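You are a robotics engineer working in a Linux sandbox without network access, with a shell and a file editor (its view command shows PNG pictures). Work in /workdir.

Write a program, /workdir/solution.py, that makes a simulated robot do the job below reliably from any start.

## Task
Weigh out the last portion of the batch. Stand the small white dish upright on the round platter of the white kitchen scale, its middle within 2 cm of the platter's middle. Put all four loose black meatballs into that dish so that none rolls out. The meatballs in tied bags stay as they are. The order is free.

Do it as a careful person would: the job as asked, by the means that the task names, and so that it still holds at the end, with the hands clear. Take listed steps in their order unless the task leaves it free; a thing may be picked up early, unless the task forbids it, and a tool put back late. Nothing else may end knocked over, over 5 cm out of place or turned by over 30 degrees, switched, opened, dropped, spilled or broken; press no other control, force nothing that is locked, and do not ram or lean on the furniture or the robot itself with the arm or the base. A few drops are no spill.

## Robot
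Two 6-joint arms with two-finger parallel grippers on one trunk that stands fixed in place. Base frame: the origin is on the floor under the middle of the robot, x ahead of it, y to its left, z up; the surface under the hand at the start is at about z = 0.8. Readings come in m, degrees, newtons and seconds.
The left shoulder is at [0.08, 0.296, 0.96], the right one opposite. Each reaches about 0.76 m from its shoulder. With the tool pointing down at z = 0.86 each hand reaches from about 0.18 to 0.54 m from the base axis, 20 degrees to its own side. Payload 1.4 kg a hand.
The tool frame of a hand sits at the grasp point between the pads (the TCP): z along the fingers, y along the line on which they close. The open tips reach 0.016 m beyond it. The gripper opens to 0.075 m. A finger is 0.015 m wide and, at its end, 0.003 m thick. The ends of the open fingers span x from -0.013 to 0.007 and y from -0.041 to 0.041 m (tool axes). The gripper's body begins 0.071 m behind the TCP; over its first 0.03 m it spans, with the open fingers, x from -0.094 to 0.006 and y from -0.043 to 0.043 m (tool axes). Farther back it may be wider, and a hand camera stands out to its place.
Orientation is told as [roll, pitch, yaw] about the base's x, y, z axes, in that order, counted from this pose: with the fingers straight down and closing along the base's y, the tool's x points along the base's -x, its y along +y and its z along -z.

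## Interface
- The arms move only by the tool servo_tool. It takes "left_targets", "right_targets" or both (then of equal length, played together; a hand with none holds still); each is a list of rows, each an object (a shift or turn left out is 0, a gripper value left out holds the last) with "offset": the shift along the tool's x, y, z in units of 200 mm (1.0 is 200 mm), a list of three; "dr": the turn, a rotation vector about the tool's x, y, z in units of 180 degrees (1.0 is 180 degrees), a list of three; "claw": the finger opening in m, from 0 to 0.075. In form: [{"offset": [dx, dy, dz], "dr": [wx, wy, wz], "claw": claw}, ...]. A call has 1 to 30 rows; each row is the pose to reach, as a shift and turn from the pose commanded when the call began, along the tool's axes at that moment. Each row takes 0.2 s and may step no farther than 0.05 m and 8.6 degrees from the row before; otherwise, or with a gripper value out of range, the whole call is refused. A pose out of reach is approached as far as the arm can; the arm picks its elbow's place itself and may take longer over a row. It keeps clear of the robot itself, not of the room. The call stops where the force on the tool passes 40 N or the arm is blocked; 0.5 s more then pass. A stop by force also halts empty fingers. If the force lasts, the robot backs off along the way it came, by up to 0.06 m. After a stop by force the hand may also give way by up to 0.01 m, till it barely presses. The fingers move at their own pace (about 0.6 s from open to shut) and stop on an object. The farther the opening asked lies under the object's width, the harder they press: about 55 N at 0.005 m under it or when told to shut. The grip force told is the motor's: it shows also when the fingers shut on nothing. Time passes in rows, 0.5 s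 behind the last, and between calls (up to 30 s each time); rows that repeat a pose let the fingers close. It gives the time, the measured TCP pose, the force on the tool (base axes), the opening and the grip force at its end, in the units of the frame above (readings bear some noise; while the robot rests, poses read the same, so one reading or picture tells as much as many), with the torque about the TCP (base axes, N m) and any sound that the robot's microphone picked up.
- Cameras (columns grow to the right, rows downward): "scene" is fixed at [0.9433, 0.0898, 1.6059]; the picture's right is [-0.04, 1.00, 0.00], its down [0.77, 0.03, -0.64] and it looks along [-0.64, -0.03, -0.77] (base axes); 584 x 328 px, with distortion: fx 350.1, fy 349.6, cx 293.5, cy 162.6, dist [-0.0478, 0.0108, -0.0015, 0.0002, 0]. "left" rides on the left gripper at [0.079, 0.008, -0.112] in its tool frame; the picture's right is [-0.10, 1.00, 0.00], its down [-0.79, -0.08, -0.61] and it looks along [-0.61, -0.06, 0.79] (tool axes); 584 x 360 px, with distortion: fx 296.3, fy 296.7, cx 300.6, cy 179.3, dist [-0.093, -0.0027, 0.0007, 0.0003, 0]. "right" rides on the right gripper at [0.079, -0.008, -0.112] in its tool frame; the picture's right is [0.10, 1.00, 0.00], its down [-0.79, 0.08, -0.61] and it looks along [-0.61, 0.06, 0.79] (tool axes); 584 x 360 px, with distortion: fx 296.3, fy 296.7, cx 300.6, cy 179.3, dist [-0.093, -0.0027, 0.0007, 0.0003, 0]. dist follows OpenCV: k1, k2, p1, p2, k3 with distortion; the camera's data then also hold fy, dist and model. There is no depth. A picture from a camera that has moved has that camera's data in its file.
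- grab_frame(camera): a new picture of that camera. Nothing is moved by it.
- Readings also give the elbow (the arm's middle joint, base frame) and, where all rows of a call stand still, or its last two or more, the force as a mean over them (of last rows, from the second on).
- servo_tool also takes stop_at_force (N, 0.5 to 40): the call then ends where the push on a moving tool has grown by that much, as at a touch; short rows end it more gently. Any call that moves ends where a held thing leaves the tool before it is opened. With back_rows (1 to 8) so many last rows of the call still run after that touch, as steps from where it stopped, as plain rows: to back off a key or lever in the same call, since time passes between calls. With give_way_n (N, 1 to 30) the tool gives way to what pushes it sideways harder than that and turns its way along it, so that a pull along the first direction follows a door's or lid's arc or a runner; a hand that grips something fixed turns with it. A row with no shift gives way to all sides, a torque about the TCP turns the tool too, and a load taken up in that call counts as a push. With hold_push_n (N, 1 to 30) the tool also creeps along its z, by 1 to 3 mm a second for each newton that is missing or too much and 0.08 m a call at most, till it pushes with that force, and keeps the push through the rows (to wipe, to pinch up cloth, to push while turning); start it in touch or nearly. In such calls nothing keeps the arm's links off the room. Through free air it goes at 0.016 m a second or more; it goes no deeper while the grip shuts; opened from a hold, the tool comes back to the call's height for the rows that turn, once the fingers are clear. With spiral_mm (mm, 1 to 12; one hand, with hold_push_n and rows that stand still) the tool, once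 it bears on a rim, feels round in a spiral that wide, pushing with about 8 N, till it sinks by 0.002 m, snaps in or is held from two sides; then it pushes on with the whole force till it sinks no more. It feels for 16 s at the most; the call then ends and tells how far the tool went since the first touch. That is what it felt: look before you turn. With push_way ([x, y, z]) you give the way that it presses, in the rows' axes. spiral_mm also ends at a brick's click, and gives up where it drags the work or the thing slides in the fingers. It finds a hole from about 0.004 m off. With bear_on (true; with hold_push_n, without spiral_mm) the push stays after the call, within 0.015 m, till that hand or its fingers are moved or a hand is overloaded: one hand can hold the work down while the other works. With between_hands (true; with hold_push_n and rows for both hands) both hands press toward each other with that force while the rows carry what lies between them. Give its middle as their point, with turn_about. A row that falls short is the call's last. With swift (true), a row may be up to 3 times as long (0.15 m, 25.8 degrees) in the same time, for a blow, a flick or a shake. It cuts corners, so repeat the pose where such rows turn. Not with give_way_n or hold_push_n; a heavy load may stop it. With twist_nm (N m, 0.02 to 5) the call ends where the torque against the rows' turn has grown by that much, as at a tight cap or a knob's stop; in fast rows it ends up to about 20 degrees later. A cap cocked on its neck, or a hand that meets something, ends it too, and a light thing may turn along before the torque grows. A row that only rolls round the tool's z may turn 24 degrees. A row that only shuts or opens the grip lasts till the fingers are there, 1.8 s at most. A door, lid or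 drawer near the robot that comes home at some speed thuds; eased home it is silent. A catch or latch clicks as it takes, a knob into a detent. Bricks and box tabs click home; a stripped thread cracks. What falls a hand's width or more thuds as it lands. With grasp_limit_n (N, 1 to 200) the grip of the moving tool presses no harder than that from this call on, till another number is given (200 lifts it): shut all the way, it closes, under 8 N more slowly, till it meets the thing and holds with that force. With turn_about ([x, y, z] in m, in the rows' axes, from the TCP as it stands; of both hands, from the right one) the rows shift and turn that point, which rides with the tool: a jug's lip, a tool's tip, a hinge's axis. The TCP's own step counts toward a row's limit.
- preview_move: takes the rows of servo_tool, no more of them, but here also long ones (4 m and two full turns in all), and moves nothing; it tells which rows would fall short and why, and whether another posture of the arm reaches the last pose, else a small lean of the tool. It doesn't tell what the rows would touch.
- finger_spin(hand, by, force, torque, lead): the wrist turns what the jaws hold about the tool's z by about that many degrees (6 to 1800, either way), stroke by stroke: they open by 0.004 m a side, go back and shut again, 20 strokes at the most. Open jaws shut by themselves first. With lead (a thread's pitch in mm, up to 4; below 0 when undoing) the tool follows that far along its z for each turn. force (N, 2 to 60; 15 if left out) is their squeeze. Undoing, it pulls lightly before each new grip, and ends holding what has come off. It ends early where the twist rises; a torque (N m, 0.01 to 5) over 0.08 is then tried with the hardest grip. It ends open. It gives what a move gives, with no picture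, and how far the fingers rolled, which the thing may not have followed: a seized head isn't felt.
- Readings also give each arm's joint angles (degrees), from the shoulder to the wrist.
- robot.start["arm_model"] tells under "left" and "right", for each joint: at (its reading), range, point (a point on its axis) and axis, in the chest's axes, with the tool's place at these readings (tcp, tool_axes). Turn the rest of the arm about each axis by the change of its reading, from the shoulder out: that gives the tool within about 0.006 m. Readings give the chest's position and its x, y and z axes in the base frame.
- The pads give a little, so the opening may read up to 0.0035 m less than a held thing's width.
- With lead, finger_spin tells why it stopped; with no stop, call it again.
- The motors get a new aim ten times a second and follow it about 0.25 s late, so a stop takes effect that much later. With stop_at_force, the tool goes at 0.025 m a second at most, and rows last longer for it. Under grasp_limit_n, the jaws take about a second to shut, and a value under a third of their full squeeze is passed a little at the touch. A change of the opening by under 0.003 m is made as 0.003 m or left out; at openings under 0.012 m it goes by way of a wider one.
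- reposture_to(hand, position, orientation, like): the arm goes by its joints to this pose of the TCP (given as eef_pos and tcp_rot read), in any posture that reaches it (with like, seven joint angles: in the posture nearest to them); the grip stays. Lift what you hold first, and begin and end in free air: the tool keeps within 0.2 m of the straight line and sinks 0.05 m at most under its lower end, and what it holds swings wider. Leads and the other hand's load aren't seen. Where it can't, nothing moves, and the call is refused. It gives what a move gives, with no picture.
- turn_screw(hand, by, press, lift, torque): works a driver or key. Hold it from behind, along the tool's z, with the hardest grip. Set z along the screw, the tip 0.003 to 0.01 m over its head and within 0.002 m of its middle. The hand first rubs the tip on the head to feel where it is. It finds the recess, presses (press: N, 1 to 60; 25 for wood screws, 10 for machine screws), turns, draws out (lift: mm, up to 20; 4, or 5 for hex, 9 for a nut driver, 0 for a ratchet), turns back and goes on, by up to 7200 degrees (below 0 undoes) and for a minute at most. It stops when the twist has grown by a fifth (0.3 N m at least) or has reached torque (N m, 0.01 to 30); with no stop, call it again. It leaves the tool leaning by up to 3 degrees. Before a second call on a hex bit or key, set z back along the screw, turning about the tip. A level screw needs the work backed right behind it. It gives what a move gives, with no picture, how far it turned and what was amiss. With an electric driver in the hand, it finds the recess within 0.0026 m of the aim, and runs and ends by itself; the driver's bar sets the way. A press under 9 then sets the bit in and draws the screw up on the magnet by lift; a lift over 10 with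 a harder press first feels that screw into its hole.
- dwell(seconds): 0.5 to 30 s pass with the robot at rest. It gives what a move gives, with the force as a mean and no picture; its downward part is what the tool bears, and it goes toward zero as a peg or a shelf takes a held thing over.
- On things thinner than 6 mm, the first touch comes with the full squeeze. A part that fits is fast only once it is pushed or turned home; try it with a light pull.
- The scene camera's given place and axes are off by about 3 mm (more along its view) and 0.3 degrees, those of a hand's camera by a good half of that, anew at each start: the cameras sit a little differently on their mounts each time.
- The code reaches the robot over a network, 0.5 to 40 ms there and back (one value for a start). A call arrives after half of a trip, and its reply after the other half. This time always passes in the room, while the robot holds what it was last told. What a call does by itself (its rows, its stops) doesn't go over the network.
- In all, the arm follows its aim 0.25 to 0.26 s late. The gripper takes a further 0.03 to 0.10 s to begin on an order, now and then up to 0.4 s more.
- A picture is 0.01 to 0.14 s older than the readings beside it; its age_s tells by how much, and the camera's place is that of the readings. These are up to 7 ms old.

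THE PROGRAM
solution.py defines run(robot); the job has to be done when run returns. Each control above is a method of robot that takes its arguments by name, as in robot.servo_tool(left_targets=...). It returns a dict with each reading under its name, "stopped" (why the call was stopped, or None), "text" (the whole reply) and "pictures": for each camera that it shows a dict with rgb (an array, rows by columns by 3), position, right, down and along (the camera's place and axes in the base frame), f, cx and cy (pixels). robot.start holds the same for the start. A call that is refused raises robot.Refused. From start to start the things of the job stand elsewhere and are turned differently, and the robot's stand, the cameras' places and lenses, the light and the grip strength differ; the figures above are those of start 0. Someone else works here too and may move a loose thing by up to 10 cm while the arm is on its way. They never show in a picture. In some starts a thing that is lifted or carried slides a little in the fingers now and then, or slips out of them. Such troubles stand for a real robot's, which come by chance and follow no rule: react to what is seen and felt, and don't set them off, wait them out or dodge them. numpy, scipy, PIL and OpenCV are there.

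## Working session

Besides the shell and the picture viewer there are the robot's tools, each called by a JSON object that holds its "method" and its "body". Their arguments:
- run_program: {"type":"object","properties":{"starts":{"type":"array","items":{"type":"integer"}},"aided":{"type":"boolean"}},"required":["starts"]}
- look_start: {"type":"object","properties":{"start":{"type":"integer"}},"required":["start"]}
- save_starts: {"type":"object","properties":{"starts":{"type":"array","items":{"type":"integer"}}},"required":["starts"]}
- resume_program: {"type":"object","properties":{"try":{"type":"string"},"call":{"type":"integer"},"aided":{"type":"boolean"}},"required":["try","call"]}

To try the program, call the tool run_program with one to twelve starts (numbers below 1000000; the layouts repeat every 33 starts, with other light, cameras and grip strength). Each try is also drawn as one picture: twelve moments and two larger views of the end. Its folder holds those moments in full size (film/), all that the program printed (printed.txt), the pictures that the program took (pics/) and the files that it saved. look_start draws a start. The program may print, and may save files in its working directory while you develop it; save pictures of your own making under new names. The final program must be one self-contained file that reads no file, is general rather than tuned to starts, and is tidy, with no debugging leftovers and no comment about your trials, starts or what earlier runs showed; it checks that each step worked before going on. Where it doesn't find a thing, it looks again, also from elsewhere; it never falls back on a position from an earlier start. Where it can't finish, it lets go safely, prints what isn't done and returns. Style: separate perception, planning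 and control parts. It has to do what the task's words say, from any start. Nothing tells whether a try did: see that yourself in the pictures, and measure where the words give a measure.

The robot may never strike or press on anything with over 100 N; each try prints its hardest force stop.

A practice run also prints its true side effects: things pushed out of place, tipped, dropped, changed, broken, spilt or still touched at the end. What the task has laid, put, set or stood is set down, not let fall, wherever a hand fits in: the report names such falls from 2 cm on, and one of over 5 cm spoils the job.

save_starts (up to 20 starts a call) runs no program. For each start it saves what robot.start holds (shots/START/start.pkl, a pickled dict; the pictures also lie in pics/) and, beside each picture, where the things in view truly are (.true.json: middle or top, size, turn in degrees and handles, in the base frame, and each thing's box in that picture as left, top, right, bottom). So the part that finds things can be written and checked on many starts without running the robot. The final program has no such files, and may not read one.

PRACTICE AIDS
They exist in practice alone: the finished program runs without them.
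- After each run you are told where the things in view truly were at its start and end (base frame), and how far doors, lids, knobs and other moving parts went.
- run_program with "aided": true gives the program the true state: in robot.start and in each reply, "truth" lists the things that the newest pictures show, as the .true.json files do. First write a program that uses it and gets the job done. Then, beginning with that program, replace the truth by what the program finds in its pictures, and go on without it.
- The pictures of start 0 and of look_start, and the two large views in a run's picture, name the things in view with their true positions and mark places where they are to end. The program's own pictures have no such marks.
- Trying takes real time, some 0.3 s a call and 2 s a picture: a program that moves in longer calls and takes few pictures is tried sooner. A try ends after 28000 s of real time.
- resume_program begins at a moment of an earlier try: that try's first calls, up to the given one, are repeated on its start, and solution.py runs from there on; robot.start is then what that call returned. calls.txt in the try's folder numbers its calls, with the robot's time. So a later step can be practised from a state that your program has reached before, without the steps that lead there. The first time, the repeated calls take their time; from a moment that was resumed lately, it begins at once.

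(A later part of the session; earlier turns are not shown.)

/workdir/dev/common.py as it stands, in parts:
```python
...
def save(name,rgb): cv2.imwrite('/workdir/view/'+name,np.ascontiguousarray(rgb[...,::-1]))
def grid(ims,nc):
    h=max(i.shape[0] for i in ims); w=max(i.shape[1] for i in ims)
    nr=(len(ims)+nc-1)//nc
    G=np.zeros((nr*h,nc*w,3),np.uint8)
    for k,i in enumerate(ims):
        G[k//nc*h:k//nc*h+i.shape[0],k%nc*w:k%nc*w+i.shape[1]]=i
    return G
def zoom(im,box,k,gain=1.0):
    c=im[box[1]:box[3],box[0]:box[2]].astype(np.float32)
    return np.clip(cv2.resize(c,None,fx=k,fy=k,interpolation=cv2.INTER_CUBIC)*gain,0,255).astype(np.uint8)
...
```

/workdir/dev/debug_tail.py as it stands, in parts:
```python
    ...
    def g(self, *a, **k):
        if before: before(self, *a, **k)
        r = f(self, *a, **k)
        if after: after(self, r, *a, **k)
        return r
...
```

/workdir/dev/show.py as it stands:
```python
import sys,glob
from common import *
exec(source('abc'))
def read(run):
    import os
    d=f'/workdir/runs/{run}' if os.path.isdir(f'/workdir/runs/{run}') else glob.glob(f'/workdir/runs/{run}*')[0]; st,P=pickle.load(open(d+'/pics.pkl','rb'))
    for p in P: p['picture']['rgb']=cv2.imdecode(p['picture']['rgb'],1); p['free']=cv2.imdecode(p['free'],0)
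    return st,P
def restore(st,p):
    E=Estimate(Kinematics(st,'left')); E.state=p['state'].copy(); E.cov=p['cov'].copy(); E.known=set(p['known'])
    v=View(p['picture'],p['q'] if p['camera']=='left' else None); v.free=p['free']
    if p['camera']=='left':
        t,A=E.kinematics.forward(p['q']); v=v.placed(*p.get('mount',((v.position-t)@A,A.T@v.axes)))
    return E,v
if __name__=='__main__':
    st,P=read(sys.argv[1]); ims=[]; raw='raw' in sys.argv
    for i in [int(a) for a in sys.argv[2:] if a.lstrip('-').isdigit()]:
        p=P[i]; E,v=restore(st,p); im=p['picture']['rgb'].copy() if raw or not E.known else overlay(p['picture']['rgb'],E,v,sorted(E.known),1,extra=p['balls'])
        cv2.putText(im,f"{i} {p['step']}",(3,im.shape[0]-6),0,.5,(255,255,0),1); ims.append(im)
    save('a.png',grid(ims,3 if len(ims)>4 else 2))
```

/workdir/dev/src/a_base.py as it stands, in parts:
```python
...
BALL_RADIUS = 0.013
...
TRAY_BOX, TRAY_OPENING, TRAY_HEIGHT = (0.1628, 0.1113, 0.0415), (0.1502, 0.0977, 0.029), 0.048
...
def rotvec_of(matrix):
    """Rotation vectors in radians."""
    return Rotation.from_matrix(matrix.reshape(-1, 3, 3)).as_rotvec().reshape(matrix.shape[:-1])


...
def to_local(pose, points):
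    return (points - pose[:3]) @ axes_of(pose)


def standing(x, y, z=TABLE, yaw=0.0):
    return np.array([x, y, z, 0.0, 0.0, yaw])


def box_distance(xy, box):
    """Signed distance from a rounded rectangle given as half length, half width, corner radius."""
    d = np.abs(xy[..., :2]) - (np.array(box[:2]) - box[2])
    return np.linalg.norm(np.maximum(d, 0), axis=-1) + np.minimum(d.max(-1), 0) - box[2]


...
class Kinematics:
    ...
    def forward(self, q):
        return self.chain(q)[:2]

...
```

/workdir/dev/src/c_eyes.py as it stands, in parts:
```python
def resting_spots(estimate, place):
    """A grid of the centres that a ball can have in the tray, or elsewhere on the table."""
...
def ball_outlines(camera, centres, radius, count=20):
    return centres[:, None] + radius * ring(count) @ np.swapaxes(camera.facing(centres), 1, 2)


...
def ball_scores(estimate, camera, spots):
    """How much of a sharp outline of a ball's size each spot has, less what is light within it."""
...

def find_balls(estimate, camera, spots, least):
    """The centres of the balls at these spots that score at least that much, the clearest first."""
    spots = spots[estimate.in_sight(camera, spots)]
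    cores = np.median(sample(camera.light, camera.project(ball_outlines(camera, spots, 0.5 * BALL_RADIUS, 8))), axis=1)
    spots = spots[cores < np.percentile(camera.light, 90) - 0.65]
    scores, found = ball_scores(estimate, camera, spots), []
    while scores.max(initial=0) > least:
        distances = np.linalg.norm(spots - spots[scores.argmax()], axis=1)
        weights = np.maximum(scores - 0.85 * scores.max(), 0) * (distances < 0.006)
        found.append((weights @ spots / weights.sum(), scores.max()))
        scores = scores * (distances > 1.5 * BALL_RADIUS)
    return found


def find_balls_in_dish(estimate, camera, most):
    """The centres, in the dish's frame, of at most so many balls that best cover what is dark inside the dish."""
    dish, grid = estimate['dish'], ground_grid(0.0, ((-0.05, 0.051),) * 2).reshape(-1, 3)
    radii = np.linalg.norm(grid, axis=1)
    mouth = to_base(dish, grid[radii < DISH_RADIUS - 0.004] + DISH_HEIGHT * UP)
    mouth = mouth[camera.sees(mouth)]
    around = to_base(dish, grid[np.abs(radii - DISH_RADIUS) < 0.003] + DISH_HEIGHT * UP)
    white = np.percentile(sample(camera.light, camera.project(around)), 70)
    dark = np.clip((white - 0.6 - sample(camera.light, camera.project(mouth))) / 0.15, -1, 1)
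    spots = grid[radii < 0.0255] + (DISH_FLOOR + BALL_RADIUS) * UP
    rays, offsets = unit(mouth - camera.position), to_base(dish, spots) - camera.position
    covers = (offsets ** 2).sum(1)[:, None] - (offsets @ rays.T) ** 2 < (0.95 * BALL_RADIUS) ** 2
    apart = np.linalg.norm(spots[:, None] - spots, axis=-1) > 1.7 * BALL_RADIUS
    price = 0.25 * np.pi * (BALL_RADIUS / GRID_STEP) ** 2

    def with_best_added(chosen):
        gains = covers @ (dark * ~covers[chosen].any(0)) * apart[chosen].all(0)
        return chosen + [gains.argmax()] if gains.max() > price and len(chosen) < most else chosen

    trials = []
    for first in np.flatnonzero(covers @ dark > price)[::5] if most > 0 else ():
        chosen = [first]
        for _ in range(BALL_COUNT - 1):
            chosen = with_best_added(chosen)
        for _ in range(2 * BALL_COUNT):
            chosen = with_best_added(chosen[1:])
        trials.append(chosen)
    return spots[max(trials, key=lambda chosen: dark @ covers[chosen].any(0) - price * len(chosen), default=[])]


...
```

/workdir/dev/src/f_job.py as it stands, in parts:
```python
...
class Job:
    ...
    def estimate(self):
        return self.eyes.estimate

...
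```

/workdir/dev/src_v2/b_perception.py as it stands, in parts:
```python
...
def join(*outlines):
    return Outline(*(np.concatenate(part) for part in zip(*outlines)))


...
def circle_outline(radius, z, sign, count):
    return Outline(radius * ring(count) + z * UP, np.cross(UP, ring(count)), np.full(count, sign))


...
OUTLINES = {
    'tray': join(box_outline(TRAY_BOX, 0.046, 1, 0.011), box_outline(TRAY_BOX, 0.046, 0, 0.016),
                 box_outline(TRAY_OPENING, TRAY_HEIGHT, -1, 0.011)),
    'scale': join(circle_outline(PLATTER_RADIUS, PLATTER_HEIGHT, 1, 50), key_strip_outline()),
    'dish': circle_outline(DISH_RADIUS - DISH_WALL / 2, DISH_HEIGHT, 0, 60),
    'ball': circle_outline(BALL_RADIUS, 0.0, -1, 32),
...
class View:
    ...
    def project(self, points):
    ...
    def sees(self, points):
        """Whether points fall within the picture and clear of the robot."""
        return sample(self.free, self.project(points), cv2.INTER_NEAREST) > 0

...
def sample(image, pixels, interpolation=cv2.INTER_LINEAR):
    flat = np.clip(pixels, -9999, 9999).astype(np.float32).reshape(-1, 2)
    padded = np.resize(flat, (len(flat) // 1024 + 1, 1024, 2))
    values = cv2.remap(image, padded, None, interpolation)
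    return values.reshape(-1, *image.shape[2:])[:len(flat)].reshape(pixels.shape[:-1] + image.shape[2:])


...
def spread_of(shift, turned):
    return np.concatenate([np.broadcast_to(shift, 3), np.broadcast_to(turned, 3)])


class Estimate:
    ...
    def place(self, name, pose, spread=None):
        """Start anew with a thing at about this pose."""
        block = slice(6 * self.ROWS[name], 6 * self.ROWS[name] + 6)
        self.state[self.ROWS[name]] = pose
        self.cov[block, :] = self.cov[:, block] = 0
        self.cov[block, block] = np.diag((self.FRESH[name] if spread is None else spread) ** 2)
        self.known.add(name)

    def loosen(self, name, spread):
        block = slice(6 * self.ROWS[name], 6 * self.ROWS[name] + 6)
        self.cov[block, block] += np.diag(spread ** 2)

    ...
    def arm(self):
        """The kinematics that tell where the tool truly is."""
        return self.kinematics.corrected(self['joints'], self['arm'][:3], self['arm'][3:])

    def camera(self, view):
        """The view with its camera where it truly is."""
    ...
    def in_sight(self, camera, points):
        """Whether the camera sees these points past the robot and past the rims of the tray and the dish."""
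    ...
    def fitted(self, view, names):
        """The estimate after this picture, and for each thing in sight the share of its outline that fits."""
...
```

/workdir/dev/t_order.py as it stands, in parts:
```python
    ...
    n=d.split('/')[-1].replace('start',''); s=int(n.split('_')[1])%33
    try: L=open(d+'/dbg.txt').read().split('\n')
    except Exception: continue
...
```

```bash
cd /workdir/dev && nproc && cat > t_loose.py <<'E'
from show import *
from multiprocessing import Pool
np.set_printoptions(precision=1,suppress=True,linewidth=200)
def one(run):
  st,P=read(run); out=[]
  for i,p in enumerate(P):
    if i==0 or p['camera']!='left' or p['step'] not in ('take_ball','serve_ball','survey') or P[i-1]['known']<{'dish','tray','scale'}: continue
    E,v=restore(st,p); E.state=P[i-1]['state'].copy(); E.cov=P[i-1]['cov'].copy()
    if 'ball' in p['known'] and 'ball' not in P[i-1]['known']: E.place('ball',p['state'][-1])
    E.loosen('arm',E.DRIFT['arm']); E.loosen('dish',E.DRIFT['dish'])
    names=sorted(E.known)
    F,f=E.fitted(v,names)
    G=copy.deepcopy(E); G.loosen('arm',spread_of(0.006,2.0)); H,g=G.fitted(v,names)
    if not f: continue
    gain=max([g.get(n,0)-f[n] for n in f]+[-1])
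    if gain>0.12 or f.get('tray',1)<.6:
        t0,A0=E.arm().forward(p['q']); t1,A1=F.arm().forward(p['q']); t2,A2=H.arm().forward(p['q'])
        out.append('%s #%d %s %s | %s  d1 %s %s d2 %s %s q %s'%(run,i,p['step'],' '.join('%s%.2f'%(n[0],x) for n,x in f.items()),' '.join('%s%.2f'%(n[0],x) for n,x in g.items()),(t1-t0)*1e3,np.degrees(rotvec_of(A1@A0.T)),(t2-t0)*1e3,np.degrees(rotvec_of(A2@A0.T)),p['q'].round()))
  return out
if __name__=='__main__':
  with Pool(4) as pool:
    for o in pool.map(one,sys.argv[1:]): print('\n'.join(o))
E
time OMP_NUM_THREADS=1 python3 t_loose.py 090_start31 057_start32 090_start30 090_start29
```

```text
2
090_start31 #12 take_ball b1.00 d1.00 t0.41 | b1.00 d1.00 t0.62  d1 [ 7.9 -1.5  6.1] [-1.1  0.1 -0.1] d2 [ 4.9 -0.1 11.9] [-0.5 -1.9 -0.2] q [  5.  59.  36.  71.  78. -31.]
090_start31 #13 take_ball b0.12 d0.69 t0.46 | b1.00 d0.84 t0.62  d1 [ 0.2  4.2 -2.2] [ 0.5 -0.3 -0.1] d2 [-9.5  3.7 -6.7] [ 0.2  1.1 -0. ] q [  6.  63.  39.  68.  80. -31.]
090_start31 #16 survey s0.41 t0.40 | s0.88 t0.95  d1 [-1.9  0.1  1.4] [-0.   0.9 -0.2] d2 [-10.    0.8  -9. ] [1.2 2.2 0.1] q [25. 14. 80. 80. 89. -2.]
090_start31 #17 take_ball b0.84 d0.73 s0.84 t0.43 | b0.84 d0.84 s0.83 t0.45  d1 [-5.1 -3.6  1. ] [ 0.2 -0.5 -0.3] d2 [-5.7 -5.7 -0. ] [ 0.1 -0.5 -0.3] q [  8.  61.  36.  74.  56. -68.]
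090_start31 #18 take_ball b0.87 d0.81 s0.73 t0.27 | b0.81 d0.84 s0.72 t0.53  d1 [-4.2  3.2 -4.1] [0.2 0.5 0.2] d2 [-4.4  5.3 -4.7] [0.1 0.7 0.6] q [ 13.  65.  36.  67.  64. -53.]
090_start31 #32 take_ball b1.00 d0.60 t0.54 | b1.00 d0.71 t0.59  d1 [-1.9  1.8  0.7] [-0.3  0.3 -0. ] d2 [-2.7  1.9  3.5] [0.3 0.8 0.1] q [  4.  54.  45.  67.  77. -32.]
090_start31 #34 serve_ball d0.93 t0.57 | d0.95 t0.59  d1 [ 2.4 -1.6 -2.4] [ 0.  -0.6 -0.1] d2 [ 6.  -3.2 -3.5] [ 0.4 -0.5  0. ] q [ 48.  37.  75.  29. 116.  25.]
090_start31 #35 serve_ball d0.83 t0.46 | d0.83 t0.51  d1 [-0.6 -1.  -0. ] [-0.2  0.1 -0.1] d2 [-1.3 -0.8  0.2] [-0.3  0.  -0.5] q [ 48.  41.  77.  22. 116.  24.]
090_start31 #41 serve_ball d0.98 t0.58 | d0.95 t0.55  d1 [-1.1 -1.1 -0.4] [ 0.   0.1 -0.1] d2 [-1.1 -1.2 -0.6] [ 0.1  0.1 -0.2] q [43. 47. 57. 53. 99. 46.]
057_start32 #15 take_ball b0.75 s0.55 t0.55 | b0.92 d0.63 s0.26 t0.26  d1 [ 1.9 -0.3 -0.3] [0.1 0.2 0.2] d2 [ 2.4 -5.4 -2.5] [ 0.8 -0.9  2.2] q [ 10.  62.  43.  63.  54. -65.]
057_start32 #19 survey d0.90 s0.68 t0.78 | d0.92 s0.82 t0.82  d1 [ 0.8 -2.7  1.1] [-0.4 -0.7  0.1] d2 [-0.3 -5.4  1.8] [-0.1 -0.8  0.3] q [ 23.   8.  86.  76.  82. -33.]
057_start32 #20 take_ball b1.00 t0.41 | b1.00 t0.83  d1 [ 2.6 -1.6  3.2] [ 0.3 -0.6  0.5] d2 [ 5.1 -1.6  9.2] [-1.2 -1.7 -0.1] q [15. 60. 35. 77. 90. -1.]
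057_start32 #21 take_ball b0.10 t0.54 | b0.70 t0.88  d1 [ 1.4 -2.4 -1.6] [-0.3  0.6 -0.5] d2 [-3.9  3.8 -7.5] [-0.4  0.6 -0.6] q [15. 61. 44. 69. 90. -2.]
057_start32 #31 take_ball b0.17 t0.46 | b1.00 t0.78  d1 [0.2 2.5 2.5] [ 0.1 -0.7  0.8] d2 [ 8.1 -0.8 12.1] [-1.5 -2.3 -0.1] q [15. 60. 34. 78. 90. -2.]
057_start32 #34 serve_ball d0.96 t0.60 | d0.96 t0.61  d1 [-1.2  2.2 -2.2] [ 0.4  0.5 -0.3] d2 [-1.3  2.2 -2.3] [ 0.6  0.6 -0.3] q [44. 56. 32. 73. 97. 14.]
090_start30 #13 take_ball b1.00 t0.59 | b1.00 t0.61  d1 [ 0.8  1.9 -0. ] [-0.  -0.1  0.1] d2 [0.7 1.9 0.1] [-0.1 -0.8  0.1] q [  1.  60.  44.  63.  80. -26.]
090_start30 #27 take_ball b0.87 d0.88 s0.86 t0.41 | b0.87 d0.84 s0.85 t0.61  d1 [1.4 0.5 0.5] [ 0.5 -0.3  0.2] d2 [2.  3.3 1.4] [ 0.6 -0.1  0.5] q [  6.  58.  40.  73.  65. -61.]
090_start30 #28 take_ball b0.81 d0.73 s0.87 t0.29 | b0.87 d0.65 s0.86 t0.54  d1 [ 0.3  1.6 -1.1] [-0.   0.3  0.2] d2 [ 0.3  3.7 -1.1] [-0.1  0.3  0.5] q [  9.  61.  42.  67.  65. -59.]

real	0m33.480s
user	0m59.654s
sys	0m2.795s
```

```bash
cd /workdir/runs && grep -H "SETBACK" 045_*/dbg.txt 052_*/dbg.txt 054_*/dbg.txt 057_*/dbg.txt 070_*/dbg.txt 090_*/dbg.txt | cut -c1-190 | sed 's/\/dbg.txt//' | awk '!s[$1 $4 $5 $6 $7]++' | head -50; ls -d 0[4-9]*_start* | tr '\n' ' '
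```

```text
045_start16: 135.5 SETBACK stopped in row 10 (left hand): the held thing left the tool; the commanded pose is now the measured one < move_ball serve_ball hover travel follow send
045_start16: 218.5 SETBACK no meatball is in the fingers < move_ball take_ball check_ball_in_hand
045_start16: 279.0 SETBACK the ball is not where it was < move_ball take_ball reach_for confirm
045_start16: 457.5 SETBACK no room or reach to take a meatball < move_ball take_ball reach_for <lambda> take_ball best_of
045_start16: 496.1 SETBACK something is in the way of the fingers at the ball < move_ball take_ball reach_for
045_start17:  51.4 SETBACK a pose is out of reach < move_ball take_ball reach_for land slide line joints_at
045_start18: 132.8 SETBACK stopped in row 1 (left hand): the held thing left the tool; the commanded pose is now the measured one < move_ball take_ball shut send
045_start18: 210.2 SETBACK no meatball is in the fingers < move_ball take_ball check_ball_in_hand
045_start18: 365.9 SETBACK no room or reach to take a meatball < move_ball take_ball reach_for <lambda> take_ball best_of
045_start23:  67.8 SETBACK a pose is out of reach < move_ball serve_ball land slide line joints_at
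045_start23: 149.0 SETBACK stopped in row 16 (left hand): the held thing left the tool; the commanded pose is now the measured one < move_ball serve_ball hover travel follow send
045_start23: 279.0 SETBACK no meatball is in the fingers < move_ball take_ball check_ball_in_hand
045_start23: 298.2 SETBACK the ball is not where it was < move_ball take_ball reach_for confirm
045_start23: 304.8 SETBACK no room or reach to take a meatball < move_ball take_ball reach_for <lambda> take_ball best_of
045_start24: 140.5 SETBACK stopped in row 16 (left hand): the held thing left the tool; the commanded pose is now the measured one < move_ball serve_ball hover travel follow send
045_start24: 229.2 SETBACK no meatball is in the fingers < move_ball take_ball check_ball_in_hand
045_start24: 273.7 SETBACK no room or reach to take a meatball < move_ball take_ball reach_for <lambda> take_ball best_of
045_start24: 369.6 SETBACK the ball is not where it was < move_ball take_ball reach_for confirm
057_start23:  10.7 SETBACK the dish is not where it was < move_dish take_dish reach_for confirm
057_start28:  14.1 SETBACK the dish is not where it was < move_dish take_dish reach_for confirm
057_start30:  14.4 SETBACK the dish is not where it was < move_dish take_dish reach_for confirm
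057_start32: 146.6 SETBACK the ball is not where it was < move_ball take_ball reach_for confirm
090_start30: 323.0 SETBACK the meatball does not get into the dish < move_ball serve_ball
090_start31:  10.2 SETBACK the dish is not where it was < move_dish take_dish reach_for confirm
090_start31:  55.4 SETBACK the ball is not where it was < move_ball take_ball reach_for confirm
040_start5 041_start0 042_start1 042_start14 042_start5 042_start6 043_start0 044_start14 044_start15 044_start16 044_start17 044_start5 045_start15 045_start16 045_start17 045_start18 045_start19 045_start20 045_start21 045_start22 045_start23 045_start24 046_start17 046_start23 047_start5 048_start5 049_start14 049_start16 049_start17 049_start23 049_start5 049_start6 050_start5 051_start14 051_start17 051_start23 051_start5 052_start16 052_start23 052_start24 053_start14 053_start16 053_start17 053_start23 053_start5 054_start14 054_start17 054_start23 054_start5 055_start23 056_start23 057_start23 057_start26 057_start27 057_start28 057_start29 057_start30 057_start31 057_start32 058_start32 059_start32 060_start32 061_start32 062_start32 063_start7 064_start7 065_start7 066_start7 067_start32 068_start32 069_start7 070_start25 070_start32 070_start7 071_start32 072_start32 073_start7 074_start32 075_start7 076_start7 077_start32 078_start32 079_start32 080_start32 081_start32 082_start32 083_start32 084_start32 085_start32 086_start32 087_start7 088_start7 089_start32 090_start26 090_start27 090_start28 090_start29 090_start30 090_start31 091_start26 091_start27 091_start28 092_start32 093_start7 094_start32 095_start32 096_start26 097_start26 
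```

```bash
cd /workdir/dev && cat > t_bg.py <<'E'
from show import *
ims=[]
for run in ('045_start16','045_start18'):
    st,P=read(run); S=[i for i,p in enumerate(P) if p['camera']=='scene']; print(run,S)
    a=P[S[0]]; b=[P[i] for i in S if i>=22][0]
    box=(170,60,470,230)
    la,lb=[np.log(cv2.GaussianBlur(p['picture']['rgb'].astype(np.float32),(0,0),1.0).mean(2)+15) for p in (a,b)]
    d=np.clip(128+400*(lb-la),0,255).astype(np.uint8)
    ims+=[zoom(b['picture']['rgb'],box,2.4,1.3),zoom(np.dstack([d]*3),box,2.4)]
save('a.png',grid(ims,2))
E
python3 t_bg.py
```

```text
045_start16 [0, 6, 12, 18, 22, 28, 31, 33, 34, 38, 41, 43, 44, 48, 52, 56, 57, 60, 61, 64, 66, 67, 70, 72, 73, 75, 77, 81, 83, 86, 88, 89, 91]
045_start18 [0, 6, 12, 18, 22, 28, 32, 36, 40, 41, 45, 49, 51, 53, 55, 57, 59, 62, 64, 65, 67, 69, 71, 73]
```

View /workdir/view/a.png

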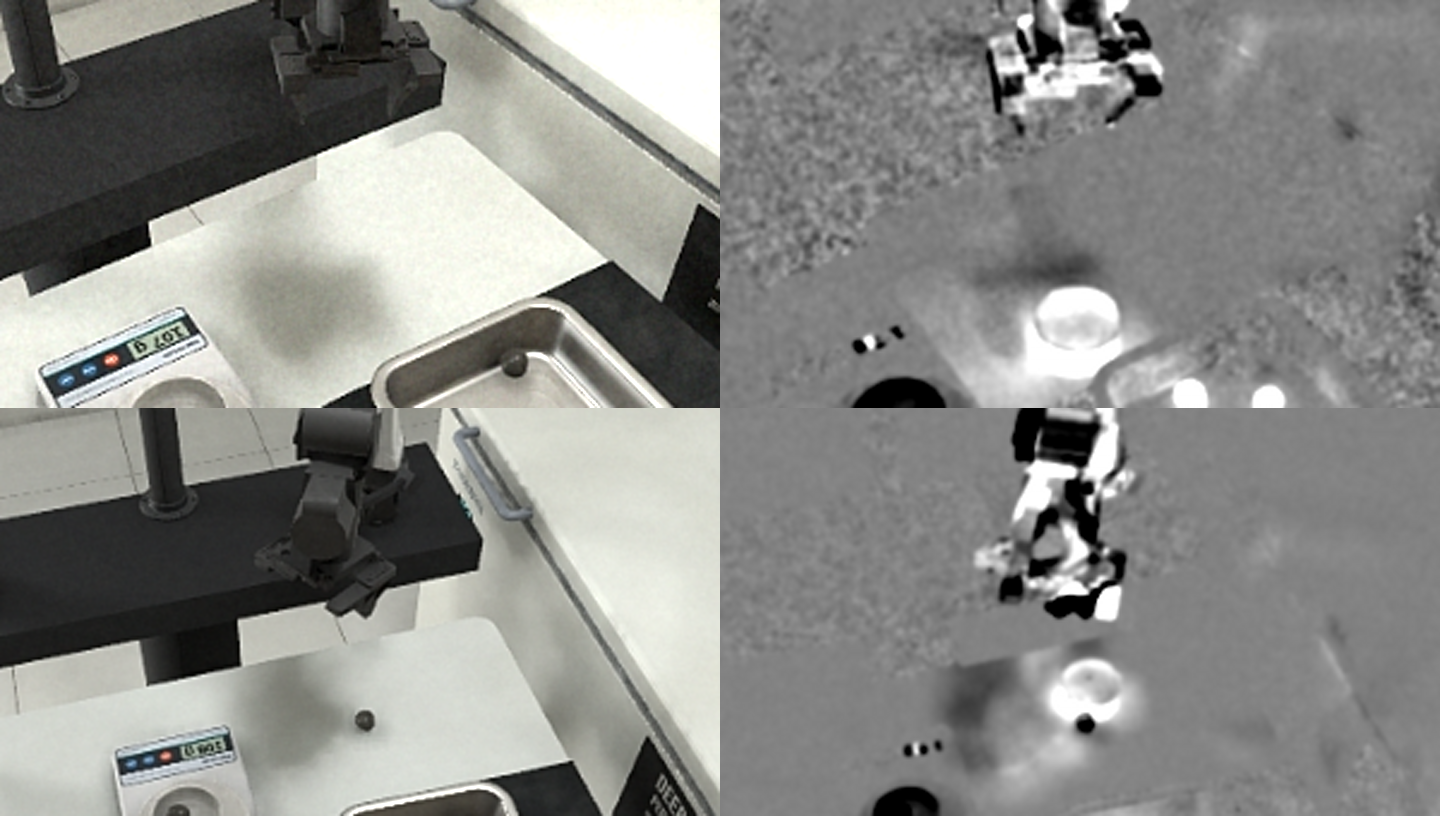

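```bash
cd /workdir/dev && cat > t_bg.py <<'E'
from show import *
ims=[]
for run in ('045_start16','045_start23','045_start24'):
    st,P=read(run); S=[i for i,p in enumerate(P) if p['camera']=='scene']
    for k,i in enumerate(S):
        T=P[i]['truth']; E,v=restore(st,P[i]); cam=E.camera(v)
        B=[np.array(b['centre']) for b in T.get('black meatball',[])]
        stray=[b for b in B if box_distance(to_local(E['tray'],b),TRAY_OPENING)>0 and np.linalg.norm((b-E['dish'][:3])[:2])>.04]
        if stray and P[i]['step']=='survey': break
    print(run,i,stray)
    if not stray: continue
    a=P[S[k-1]]; b=P[i]; u=cam.project(stray[0]).astype(int)
    box=(u[0]-50,u[1]-35,u[0]+50,u[1]+35)
    la,lb=[cv2.GaussianBlur(p['picture']['rgb'].astype(np.float32),(0,0),0.7) for p in (a,b)]
    d=np.clip(128+300*(np.log(lb+15)-np.log(la+15)),0,255).astype(np.uint8)
    ims+=[zoom(a['picture']['rgb'],box,4.5,2),zoom(b['picture']['rgb'],box,4.5,2),zoom(d,box,4.5)]
save('a.png',grid(ims,3))
E
python3 t_bg.py
```

```text
045_start16 22 [array([0.519, 0.053, 0.812])]
045_start23 76 []
045_start24 82 []
```

View /workdir/view/a.png

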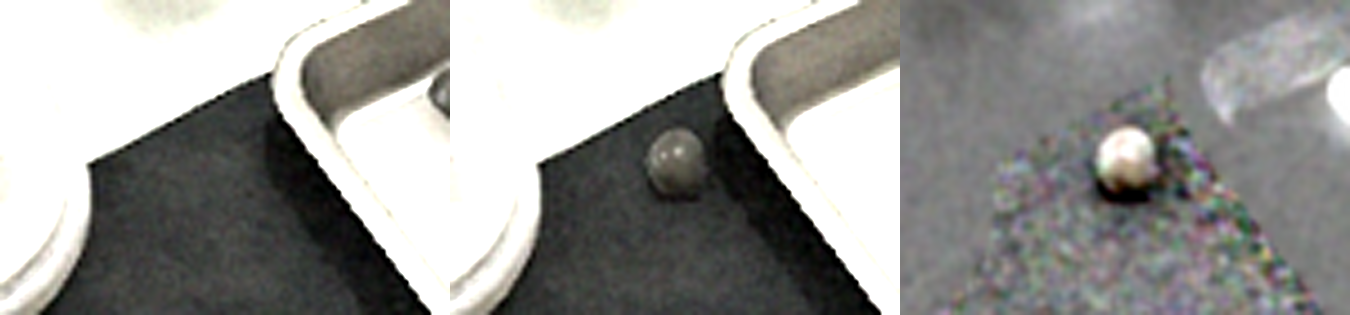

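```bash
cd /workdir/dev && cat > t_bg2.py <<'E'
from show import *
for run in ('045_start23','045_start24'):
    st,P=read(run); last=None
    for i,p in enumerate(P):
        if p['camera']!='scene': continue
        s=str([b['centre'] for b in p['truth'].get('black meatball',[])])
        if s!=last: print(run,i,p['t'],s)
        last=s
E
python3 t_bg2.py; grep -B8 -A3 "left the tool" ../runs/045_start23/dbg.txt | cut -c1-200 | head -30; ls ../runs/045_start23
```

```text
045_start23 0 4.8 [[0.546, 0.17, 0.814], [0.575, 0.115, 0.814], [0.539, 0.229, 0.814], [0.588, 0.226, 0.815]]
045_start23 12 86.8 [[0.546, 0.17, 0.814], [0.574, 0.115, 0.814], [0.539, 0.229, 0.814], [0.597, 0.239, 0.813]]
045_start23 18 127.3 [[0.482, -0.092, 0.859], [0.574, 0.115, 0.814], [0.539, 0.229, 0.814], [0.597, 0.239, 0.813]]
045_start23 22 167.4 [[0.483, -0.094, 0.859], [0.452, -0.091, 0.857], [0.538, 0.229, 0.814], [0.596, 0.239, 0.812]]
045_start23 28 205.7 [[0.483, -0.095, 0.859], [0.452, -0.091, 0.857], [0.538, 0.229, 0.814], [0.486, -0.07, 0.857]]
045_start23 34 245.2 [[0.486, -0.096, 0.859], [0.459, -0.099, 0.857], [0.455, -0.073, 0.859], [0.487, -0.07, 0.857]]
045_start24 0 4.7 [[0.546, 0.17, 0.814], [0.575, 0.115, 0.814], [0.539, 0.229, 0.814], [0.588, 0.226, 0.815]]
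045_start24 12 76.2 [[0.546, 0.17, 0.814], [0.575, 0.115, 0.814], [0.539, 0.229, 0.814], [0.478, -0.089, 0.859]]
045_start24 18 120.9 [[0.451, -0.096, 0.859], [0.575, 0.115, 0.814], [0.539, 0.229, 0.814], [0.48, -0.089, 0.859]]
045_start24 22 155.7 [[0.452, -0.098, 0.859], [0.461, -0.071, 0.857], [0.539, 0.229, 0.814], [0.483, -0.092, 0.859]]
045_start24 28 196.3 [[0.452, -0.098, 0.859], [0.455, -0.066, 0.857], [0.485, -0.073, 0.859], [0.479, -0.097, 0.859]]
 143.7   move left [575.8 121.6 818.9] miss [-1.  -0.1 -1.3] F [-0.9, 1.8, 0.5] open 0.0436 sag [ 0.  -0.4  0.5 -0.5  0.1  0. ]
 143.7   LANDED [-1.  -0.1 -1.4] ang 1.1 F [-0.9, 1.8, 0.5]
 145.4   claw 0.000 -> 0.0276 grip 0.3
 146.7   settled 0.0276 grip 0.8
 149.0   move left [574.6 123.4 870.7] miss [-1.3  1.3 -0.6] F [-1.3, 0.4, -1.8] open 0.0276 sag [ 0.1 -0.4  0.4 -0.7 -0.3 -0. ]
 149.0 == serve_ball call 92
 149.0   spot [-12.2 -15.8  33.1] held [-4.5  0.   6.2]
 149.0   plan serve_ball at [470.1 -83.7 838.3] off [ -9.3 -10.   37.1] tilt 30 lean 24 open 36 room 5.0 q [ 44.  49.  62.  47.  74. -92.]
 149.0 SETBACK stopped in row 16 (left hand): the held thing left the tool; the commanded pose is now the measured one < move_ball serve_ball hover travel follow send
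 149.0 == recover call 92
 161.4   claw 0.020 -> 0.0200 grip 0.0
 162.3   move left [469.8 -61.3 937. ] miss [-1.9  1.6 -3.8] F [-4.9, 2.7, -1.3] open 0.0200 sag [-0.  -0.  -0.5 -0.1 -0.  -0. ]
calls.txt
dbg.txt
film
film.png
pics
pics.pkl
printed.txt
solution.py
```

```bash
cd /workdir/dev && grep -n "LOOK #2[2-9]\|LOOK #[34][0-9]\|balls\|plan take_ball" ../runs/045_start16/dbg.txt | sed -n 8,60p | cut -c1-170; python3 show.py 045_start16 raw 19 23 34 35
```

```text
112: 117.8   balls tray [[546, 168, 814], [538, 227, 815]]
115: 117.8   plan take_ball at [545.8 167.9 814.5] off [-3.5  1.6  8.4] tilt 12 lean 0 open 44 room 7.9 q [ 15.  59.  50.  59.  87. -10.]
119: 123.8   plan take_ball at [543.6 168.7 814.3] off [-3.1  1.4  8.6] tilt 9 lean 0 open 44 room 7.8 q [ 15.  63.  44.  65.  88. -10.]
140: 148.9 LOOK #22 scene arm [-0. -0. -0.] 0.0deg d[-1.8, 1.9, 0.1] d0.97 s0.80 t0.72 
141: 148.9 LOOK #23 left arm [0.6 0.  1.5] 0.2deg  f0.90 / s0.85 t0.90 
142: 148.9   balls tray [[539, 227, 815]]
145: 148.9   plan take_ball at [538.9 226.8 814.5] off [-2.9  0.4  8.7] tilt 6 lean 0 open 44 room 6.9 q [ 8. 61. 47. 66. 89. -0.]
148: 155.2 LOOK #24 left arm [-0.  -0.1 -0.4] 0.2deg b[-1.5, 0.3, -0.1] b1.00 t0.78 
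149: 155.2   plan take_ball at [537.4 227.1 814.4] off [-2.9 -0.1  8.7] tilt 6 lean 0 open 44 room 5.9 q [ 8. 61. 48. 66. 90.  9.]
152: 160.5 LOOK #25 left arm [0.3 0.7 0.1] 0.2deg b[-0.1, -0.1, -0.1] b1.00 t0.78 
163: 176.8 LOOK #26 left arm [-0.2  0.4 -1.9] 0.6deg d[1.1, -0.9, 0.0] d0.95 t0.75 
165: 178.9 LOOK #27 left arm [-0.7 -1.9  0.3] 0.2deg d[0.3, 0.1, 0.0] d0.92 
174: 189.4 LOOK #28 scene arm [-0.1  0.1 -0.2] 0.1deg d[-2.2, 0.1, 0.1] d1.00 s0.81 t0.73 
175: 189.4 LOOK #29 left arm [-0.4 -0.6  1.6] 0.4deg d[2.0, -2.1, 0.1] f0.26 / d0.93 s0.90 t0.74 
176: 189.4   balls tray []
178: 189.4   balls elsewhere [[363, -24, 845], [363, -142, 845], [199, -1, 813], [362, -75, 845], [363, -96, 845], [540, 73, 813], [363, -120, 845], [501, 385, 813], [200
180: 189.4   plan take_ball at [ 363.1 -142.   845. ] off [-1.8  2.5  9.5] tilt 18 lean 0 open 38 room -0.8 q [55. 60. 42. 60. 90. -0.]
183: 202.2 LOOK #30 left arm [ 1.7  2.7 -2.5] 0.4deg d[-0.3, 1.7, 0.1] b0.18 d0.92 s0.90 / d0.92 s0.89 MISSED {'ball'}
184: 202.2 LOOK #31 scene arm [-0.   0.4 -0.1] 0.0deg d[-1.4, 0.7, 0.0] b[-0.5, -1.8, 0.0] b0.56 d0.98 s0.80 t0.73 
185: 202.2   plan take_ball at [ 362.6 -143.8  845. ] off [-1.8  2.5  9.5] tilt 18 lean 0 open 38 room -0.8 q [55. 61. 40. 62. 89. -0.]
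188: 210.8 LOOK #32 left arm [ 0.6  0.7 -1.2] 0.1deg d[0.6, -0.4, 0.0] b0.17 d0.91 s0.95 / d0.91 s0.92 MISSED {'ball'}
189: 210.8 LOOK #33 scene arm [ 0.1  0.  -0. ] 0.0deg d[-0.5, 0.4, 0.0] b[-0.4, -0.5, 0.0] b0.94 d1.00 s0.78 t0.73 
202: 226.5 LOOK #34 scene arm [ 0. -0. -0.] 0.0deg d[-0.3, -0.0, 0.0] d1.00 s0.81 t0.73 
203: 226.5 LOOK #35 left arm [-1.7 -1.5  1.6] 0.3deg d[1.3, -1.5, 0.1] f0.63 / d0.95 s0.69 t0.78 
204: 226.5   balls tray []
206: 226.5   balls elsewhere [[363, -24, 845], [363, -142, 845], [363, -96, 845], [198, 2, 813], [527, 79, 813], [362, -73, 845], [198, -63, 813], [363, -118, 845], [693,
208: 226.5   plan take_ball at [363.  -95.6 845. ] off [-1.   1.8  9.8] tilt 12 lean 0 open 38 room -0.3 q [ 52.  56.  49.  64.  87. -10.]
211: 239.8 LOOK #36 left arm [ 0.  -0.8 -0.5] 0.1deg d[0.0, 0.7, 0.0] b[-0.6, 0.0, -0.0] b0.46 d0.95 s0.87 
212: 239.8   plan take_ball at [362.5 -95.5 845. ] off [-1.   1.8  9.8] tilt 12 lean 0 open 38 room -0.4 q [ 52.  55.  50.  63.  87. -10.]
215: 249.8 LOOK #37 left arm [1.8 1.4 0. ] 0.3deg d[0.2, -0.1, 0.0] b[-0.1, 0.2, -0.1] b0.33 d0.98 s0.82 
228: 266.1 LOOK #38 scene arm [ 0.  -0.  -0.1] 0.0deg d[-1.1, 0.7, 0.0] d0.98 s0.80 t0.73 
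229: 266.1 LOOK #39 left arm [-2.5 -1.4  1.1] 0.2deg d[1.3, -1.5, 0.1] f0.58 / d0.93 s0.73 t0.79 
230: 266.1   balls tray []
232: 266.1   balls elsewhere [[363, -24, 845], [363, -141, 845], [363, -96, 845], [198, 2, 813], [362, -73, 845], [529, 78, 813], [504, 385, 813], [363, -119, 845], [200,
234: 266.1   plan take_ball at [198.    2.4 813. ] off [-0.5  1.9  9. ] tilt 0 lean 0 open 44 room 8.0 q [ 65.  29. 105.  47.  89. -10.]
237: 274.2 LOOK #40 left arm [ 2.4  1.1 -0.4] 0.4deg d[0.1, -0.7, 0.0] b0.04 d0.89 s0.85 / d0.85 s0.85 MISSED {'ball'}
238: 274.2 LOOK #41 scene arm [ 0.1 -0.3 -0.1] 0.0deg d[-1.6, 1.9, 0.1] b[1.4, 0.4, -0.1] b0.64 d1.00 s0.80 t0.73 
239: 274.2   plan take_ball at [199.5   2.8 812.9] off [-0.5  1.9  9. ] tilt 0 lean 0 open 44 room 7.9 q [ 65.  29. 105.  46.  89. -10.]
242: 279.0 LOOK #42 left arm [ 1.1  0.4 -0.3] 0.1deg d[0.2, -0.5, 0.0] b0.07 d0.75 s0.95 / d0.70 s0.95 MISSED {'ball'}
243: 279.0 LOOK #43 scene arm [ 0.  -0.1 -0. ] 0.0deg d[-0.2, 0.6, 0.0] d0.98 s0.80 t0.73 
250: 286.3 LOOK #44 scene arm [ 0. -0. -0.] 0.0deg d[-0.1, 0.0, 0.0] d1.00 s0.80 t0.72 
251: 286.3 LOOK #45 left arm [-3.1 -1.7  1.4] 0.3deg d[1.2, -1.7, 0.1] f0.60 / d0.95 s0.75 t0.79 
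252: 286.3   balls tray []
254: 286.3   balls elsewhere [[363, -24, 845], [363, -141, 845], [539, 75, 813], [199, 1, 813], [362, -74, 845], [363, -96, 845], [363, -119, 845], [199, -56, 813], [569,
256: 286.3   plan take_ball at [362.4 -74.  845. ] off [-0.8  1.4  9.9] tilt 9 lean 0 open 38 room -0.1 q [ 51.  54.  54.  64.  87. -10.]
259: 299.6 LOOK #46 left arm [ 1.6  0.7 -1.3] 0.0deg d[-0.3, 0.9, 0.0] b[-0.4, 0.9, -0.0] b0.40 d0.97 s0.89 
260: 299.6   plan take_ball at [362.  -73.2 845. ] off [-0.8  1.4  9.9] tilt 9 lean 0 open 38 room -0.2 q [ 51.  53.  55.  64.  87. -10.]
263: 308.3 LOOK #47 left arm [ 0.2 -0.1  0.1] 0.1deg d[-0.0, 0.5, 0.0] b[-0.2, 0.1, -0.0] b0.44 d0.94 s0.87 
276: 322.5 LOOK #48 scene arm [ 0. -0. -0.] 0.0deg d[-0.6, 0.2, 0.0] d1.00 s0.80 t0.73 
277: 322.5 LOOK #49 left arm [-1.7 -0.5  1.6] 0.1deg d[0.9, -1.2, 0.0] f0.66 / d0.95 s0.75 t0.77 
278: 322.5   balls tray []
280: 322.5   balls elsewhere [[363, -24, 845], [199, 2, 813], [363, -142, 845], [363, -96, 845], [362, -74, 845], [363, -120, 845], [199, -65, 813], [531, 77, 813], [691,
282: 322.5   plan take_ball at [ 363.2 -119.8  845. ] off [-1.5  2.1  9.7] tilt 15 lean 0 open 38 room -0.8 q [53. 57. 48. 60. 89. -0.]
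```

View /workdir/view/a.png

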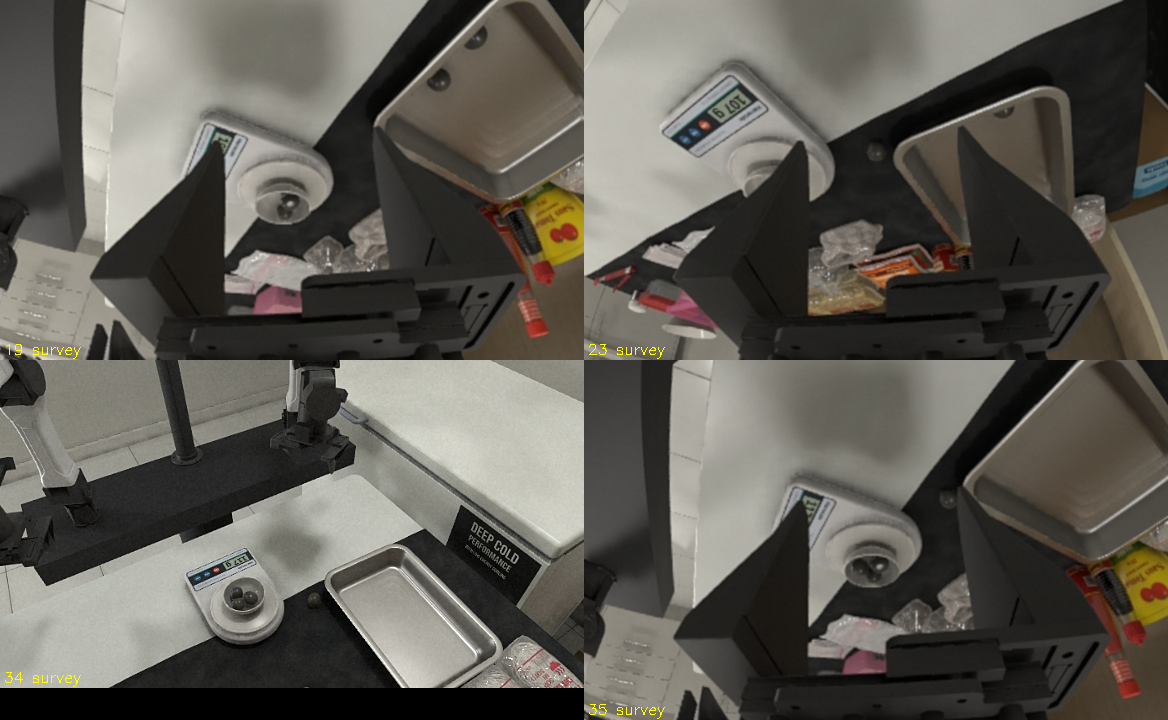

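```bash
cd /workdir/dev && cat > t_sign.py <<'E'
from show import *
from multiprocessing import Pool
np.set_printoptions(precision=1,suppress=True,linewidth=200)
def one(run):
  st,P=read(run); out=[]
  for i,p in enumerate(P):
    if i==0 or p['camera']!='left' or p['step']!='take_ball' or 'ball' not in p['known']: continue
    row=[]
    for sign in (-1,0):
      OUTLINES['ball']=circle_outline(BALL_RADIUS,0.0,sign,32)
      E,v=restore(st,p); E.state=P[i-1]['state'].copy(); E.cov=P[i-1]['cov'].copy()
      if 'ball' not in P[i-1]['known']:
        b=min(P[i-1]['balls'],key=lambda b:np.linalg.norm(b-p['state'][-1][:3])); E.place('ball',standing(*b))
      E.loosen('arm',E.DRIFT['arm']); E.loosen('dish',E.DRIFT['dish'])
      F,f=E.fitted(v,sorted(E.known)); t,A=F.arm().forward(p['q'])
      G=copy.deepcopy(E); G.state[-1,:2]+=[.02,-.025]; _,g=G.fitted(v,sorted(E.known))
      row.append((f.get('ball',-1),g.get('ball',-1),(F['ball'][:3]-t)*1e3))
    out.append((row[0][0],row[1][0],row[0][1],row[1][1],np.linalg.norm(row[0][2]-row[1][2])))
  return out
if __name__=='__main__':
  with Pool(2) as pool: R=np.array(sum(pool.map(one,sys.argv[1:]),[]))
  np.set_printoptions(precision=2)
  print(len(R)); print(np.percentile(R,[0,5,25,50,75,95,100],axis=0))
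E
time OMP_NUM_THREADS=1 python3 t_sign.py 090_start2{6,7,8,9} 090_start30 057_start23 070_start25 070_start7
```

```text
66
[[-1.   -1.   -1.   -1.    0.  ]
 [ 0.78  0.78  0.    0.01  0.01]
 [ 0.91  0.85  0.    0.12  0.01]
 [ 1.    1.    0.01  0.16  0.02]
 [ 1.    1.    0.11  0.24  0.08]
 [ 1.    1.    0.28  0.44  0.51]
 [ 1.    1.    0.34  0.54  1.76]]
real	0m34.444s
user	1m3.205s
sys	0m2.844s
```

```bash
cd /workdir/dev && cp -r src src_bak_097 && python3 - <<'E'
import re
p='src/c_eyes.py'; s=open(p).read()
old=s[s.index("def find_balls(estimate"):s.index("def find_balls_in_dish")]
new='''def peaks(spots, scores, least):
    """The centres of the balls that these scores tell of, the clearest first."""
    found = []
    while scores.max(initial=0) > least:
        distances = np.linalg.norm(spots - spots[scores.argmax()], axis=1)
        weights = np.maximum(scores - 0.85 * scores.max(), 0) * (distances < 0.006)
        found.append(weights @ spots / weights.sum())
        scores = scores * (distances > 1.5 * BALL_RADIUS)
    return found


def dark_spots(estimate, camera, spots):
    """Those of these spots that are in sight and as dark as a ball."""
    spots = spots[estimate.in_sight(camera, spots)]
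    cores = np.median(sample(camera.light, camera.project(ball_outlines(camera, spots, 0.5 * BALL_RADIUS, 8))), axis=1)
    return spots[cores < np.percentile(camera.light, 90) - 0.65]


def find_balls(estimate, camera, spots, least=0.48):
    """The centres of the balls that stand out dark from a light ground at these spots."""
    spots = dark_spots(estimate, camera, spots)
    return peaks(spots, ball_scores(estimate, camera, spots), least)


def find_strays(estimate, camera, earlier, spots, least=0.15):
    """The centres of the balls at these spots, on any ground, that weren't there in an earlier picture."""
    def change(points):
        return sample(camera.light, camera.project(points)) - sample(earlier.light, earlier.project(points))

    spots = dark_spots(estimate, camera, spots[(np.abs(change(spots)) > least) & earlier.sees(spots)])
    inside = change(np.hstack([ball_outlines(camera, spots, share * BALL_RADIUS, 8) for share in (0.3, 0.65)]))
    around = change(ball_outlines(camera, spots, 1.4 * BALL_RADIUS))
    sign = np.sign(inside.mean(1, keepdims=True))
    scores = np.percentile(sign * inside, 25, axis=1) - np.maximum(np.percentile(sign * around, 80, axis=1), 0)
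    return peaks(spots, scores, least)


'''
s=s.replace(old,new); open(p,'w').write(s)
E
cat > t_stray.py <<'E'
from show import *
from multiprocessing import Pool
import time
np.set_printoptions(precision=2,suppress=True,linewidth=200)
_pk=peaks
def peaks(spots,scores,least):
    return [(np.round(c*1e3).astype(int).tolist(),round(float(scores[np.linalg.norm(spots-c,axis=1)<.007].max()),2)) for c in _pk(spots,scores,least)]
def one(run):
  st,P=read(run); out=[]
  S=[i for i,p in enumerate(P) if p['camera']=='scene' and p['step']=='survey' and P[i+1]['camera']=='left' and P[i+1]['step']=='survey'][:7]
  for a,b in zip(S[:-1],S[1:]):
    for k in (0,1):
      E0,v0=restore(st,P[a+k]); E,v=restore(st,P[b+k]); t=time.time()
      r=find_strays(E,E.camera(v),E0.camera(v0),resting_spots(E,'elsewhere'),0.08)
      if r: out.append('%s %d-%d %s %s'%(run,a+k,b+k,P[b+k]['camera'],r[:3]))
  return out
if __name__=='__main__':
  with Pool(2) as pool:
    for o in pool.map(one,sys.argv[1:]): print('\n'.join(o))
E
time OMP_NUM_THREADS=1 python3 t_stray.py 045_start16 045_start18 090_start26 090_start31
```

```text
045_start16 0-6 scene [array([ 0.51, -0.08,  0.85]), array([ 0.5 , -0.1 ,  0.85])]
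045_start16 1-7 left [array([0.47, 0.12, 0.81])]
045_start16 13-19 left [array([ 0.48, -0.12,  0.85])]
045_start16 18-22 scene [array([0.51, 0.06, 0.81]), array([0.54, 0.06, 0.81]), array([0.53, 0.04, 0.81])]
045_start16 19-23 left [array([0.52, 0.04, 0.81]), array([0.51, 0.07, 0.81])]
045_start16 23-29 left [array([0.55, 0.06, 0.81]), array([0.53, 0.08, 0.81])]
045_start16 29-35 left [array([ 0.56, -0.13,  0.81]), array([0.9 , 0.12, 0.81]), array([0.73, 0.04, 0.81])]
045_start18 0-6 scene [array([ 0.55, -0.07,  0.85]), array([ 0.55, -0.11,  0.85]), array([ 0.53, -0.12,  0.85])]
045_start18 1-7 left [array([ 0.51, -0.05,  0.85])]
045_start18 13-19 left [array([0.51, 0.41, 0.81])]
045_start18 18-22 scene [array([0.4 , 0.17, 0.81])]
045_start18 19-23 left [array([0.4 , 0.17, 0.81]), array([ 0.61, -0.12,  0.81]), array([ 0.5 , -0.15,  0.85])]
045_start18 29-33 left [array([0.59, 0.07, 0.81]), array([0.7 , 0.06, 0.81])]
090_start26 2-8 scene [array([ 0.5 , -0.04,  0.85]), array([ 0.49, -0.07,  0.85])]
090_start26 3-9 left [array([0.51, 0.13, 0.81]), array([0.67, 0.11, 0.81]), array([ 0.52, -0.  ,  0.85])]
090_start26 9-15 left [array([0.57, 0.37, 0.81]), array([0.62, 0.37, 0.81])]
090_start26 15-21 left [array([ 0.43, -0.06,  0.85])]
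090_start31 0-4 scene [array([0.44, 0.28, 0.81])]
090_start31 4-10 scene [array([ 0.51, -0.08,  0.85]), array([ 0.5 , -0.06,  0.85])]
090_start31 11-16 left [array([0.53, 0.08, 0.81]), array([0.88, 0.03, 0.81]), array([0.71, 0.04, 0.81])]
090_start31 16-25 left [array([ 0.79, -0.11,  0.81]), array([0.49, 0.01, 0.81]), array([ 0.48, -0.2 ,  0.81])]
090_start31 25-31 left [array([0.98, 0.02, 0.81]), array([0.95, 0.03, 0.81]), array([ 0.47, -0.12,  0.85])]
090_start31 31-37 left [array([ 0.49, -0.2 ,  0.81]), array([0.97, 0.02, 0.81]), array([0.67, 0.05, 0.81])]
real	0m4.762s
user	0m7.470s
sys	0m0.539s
```

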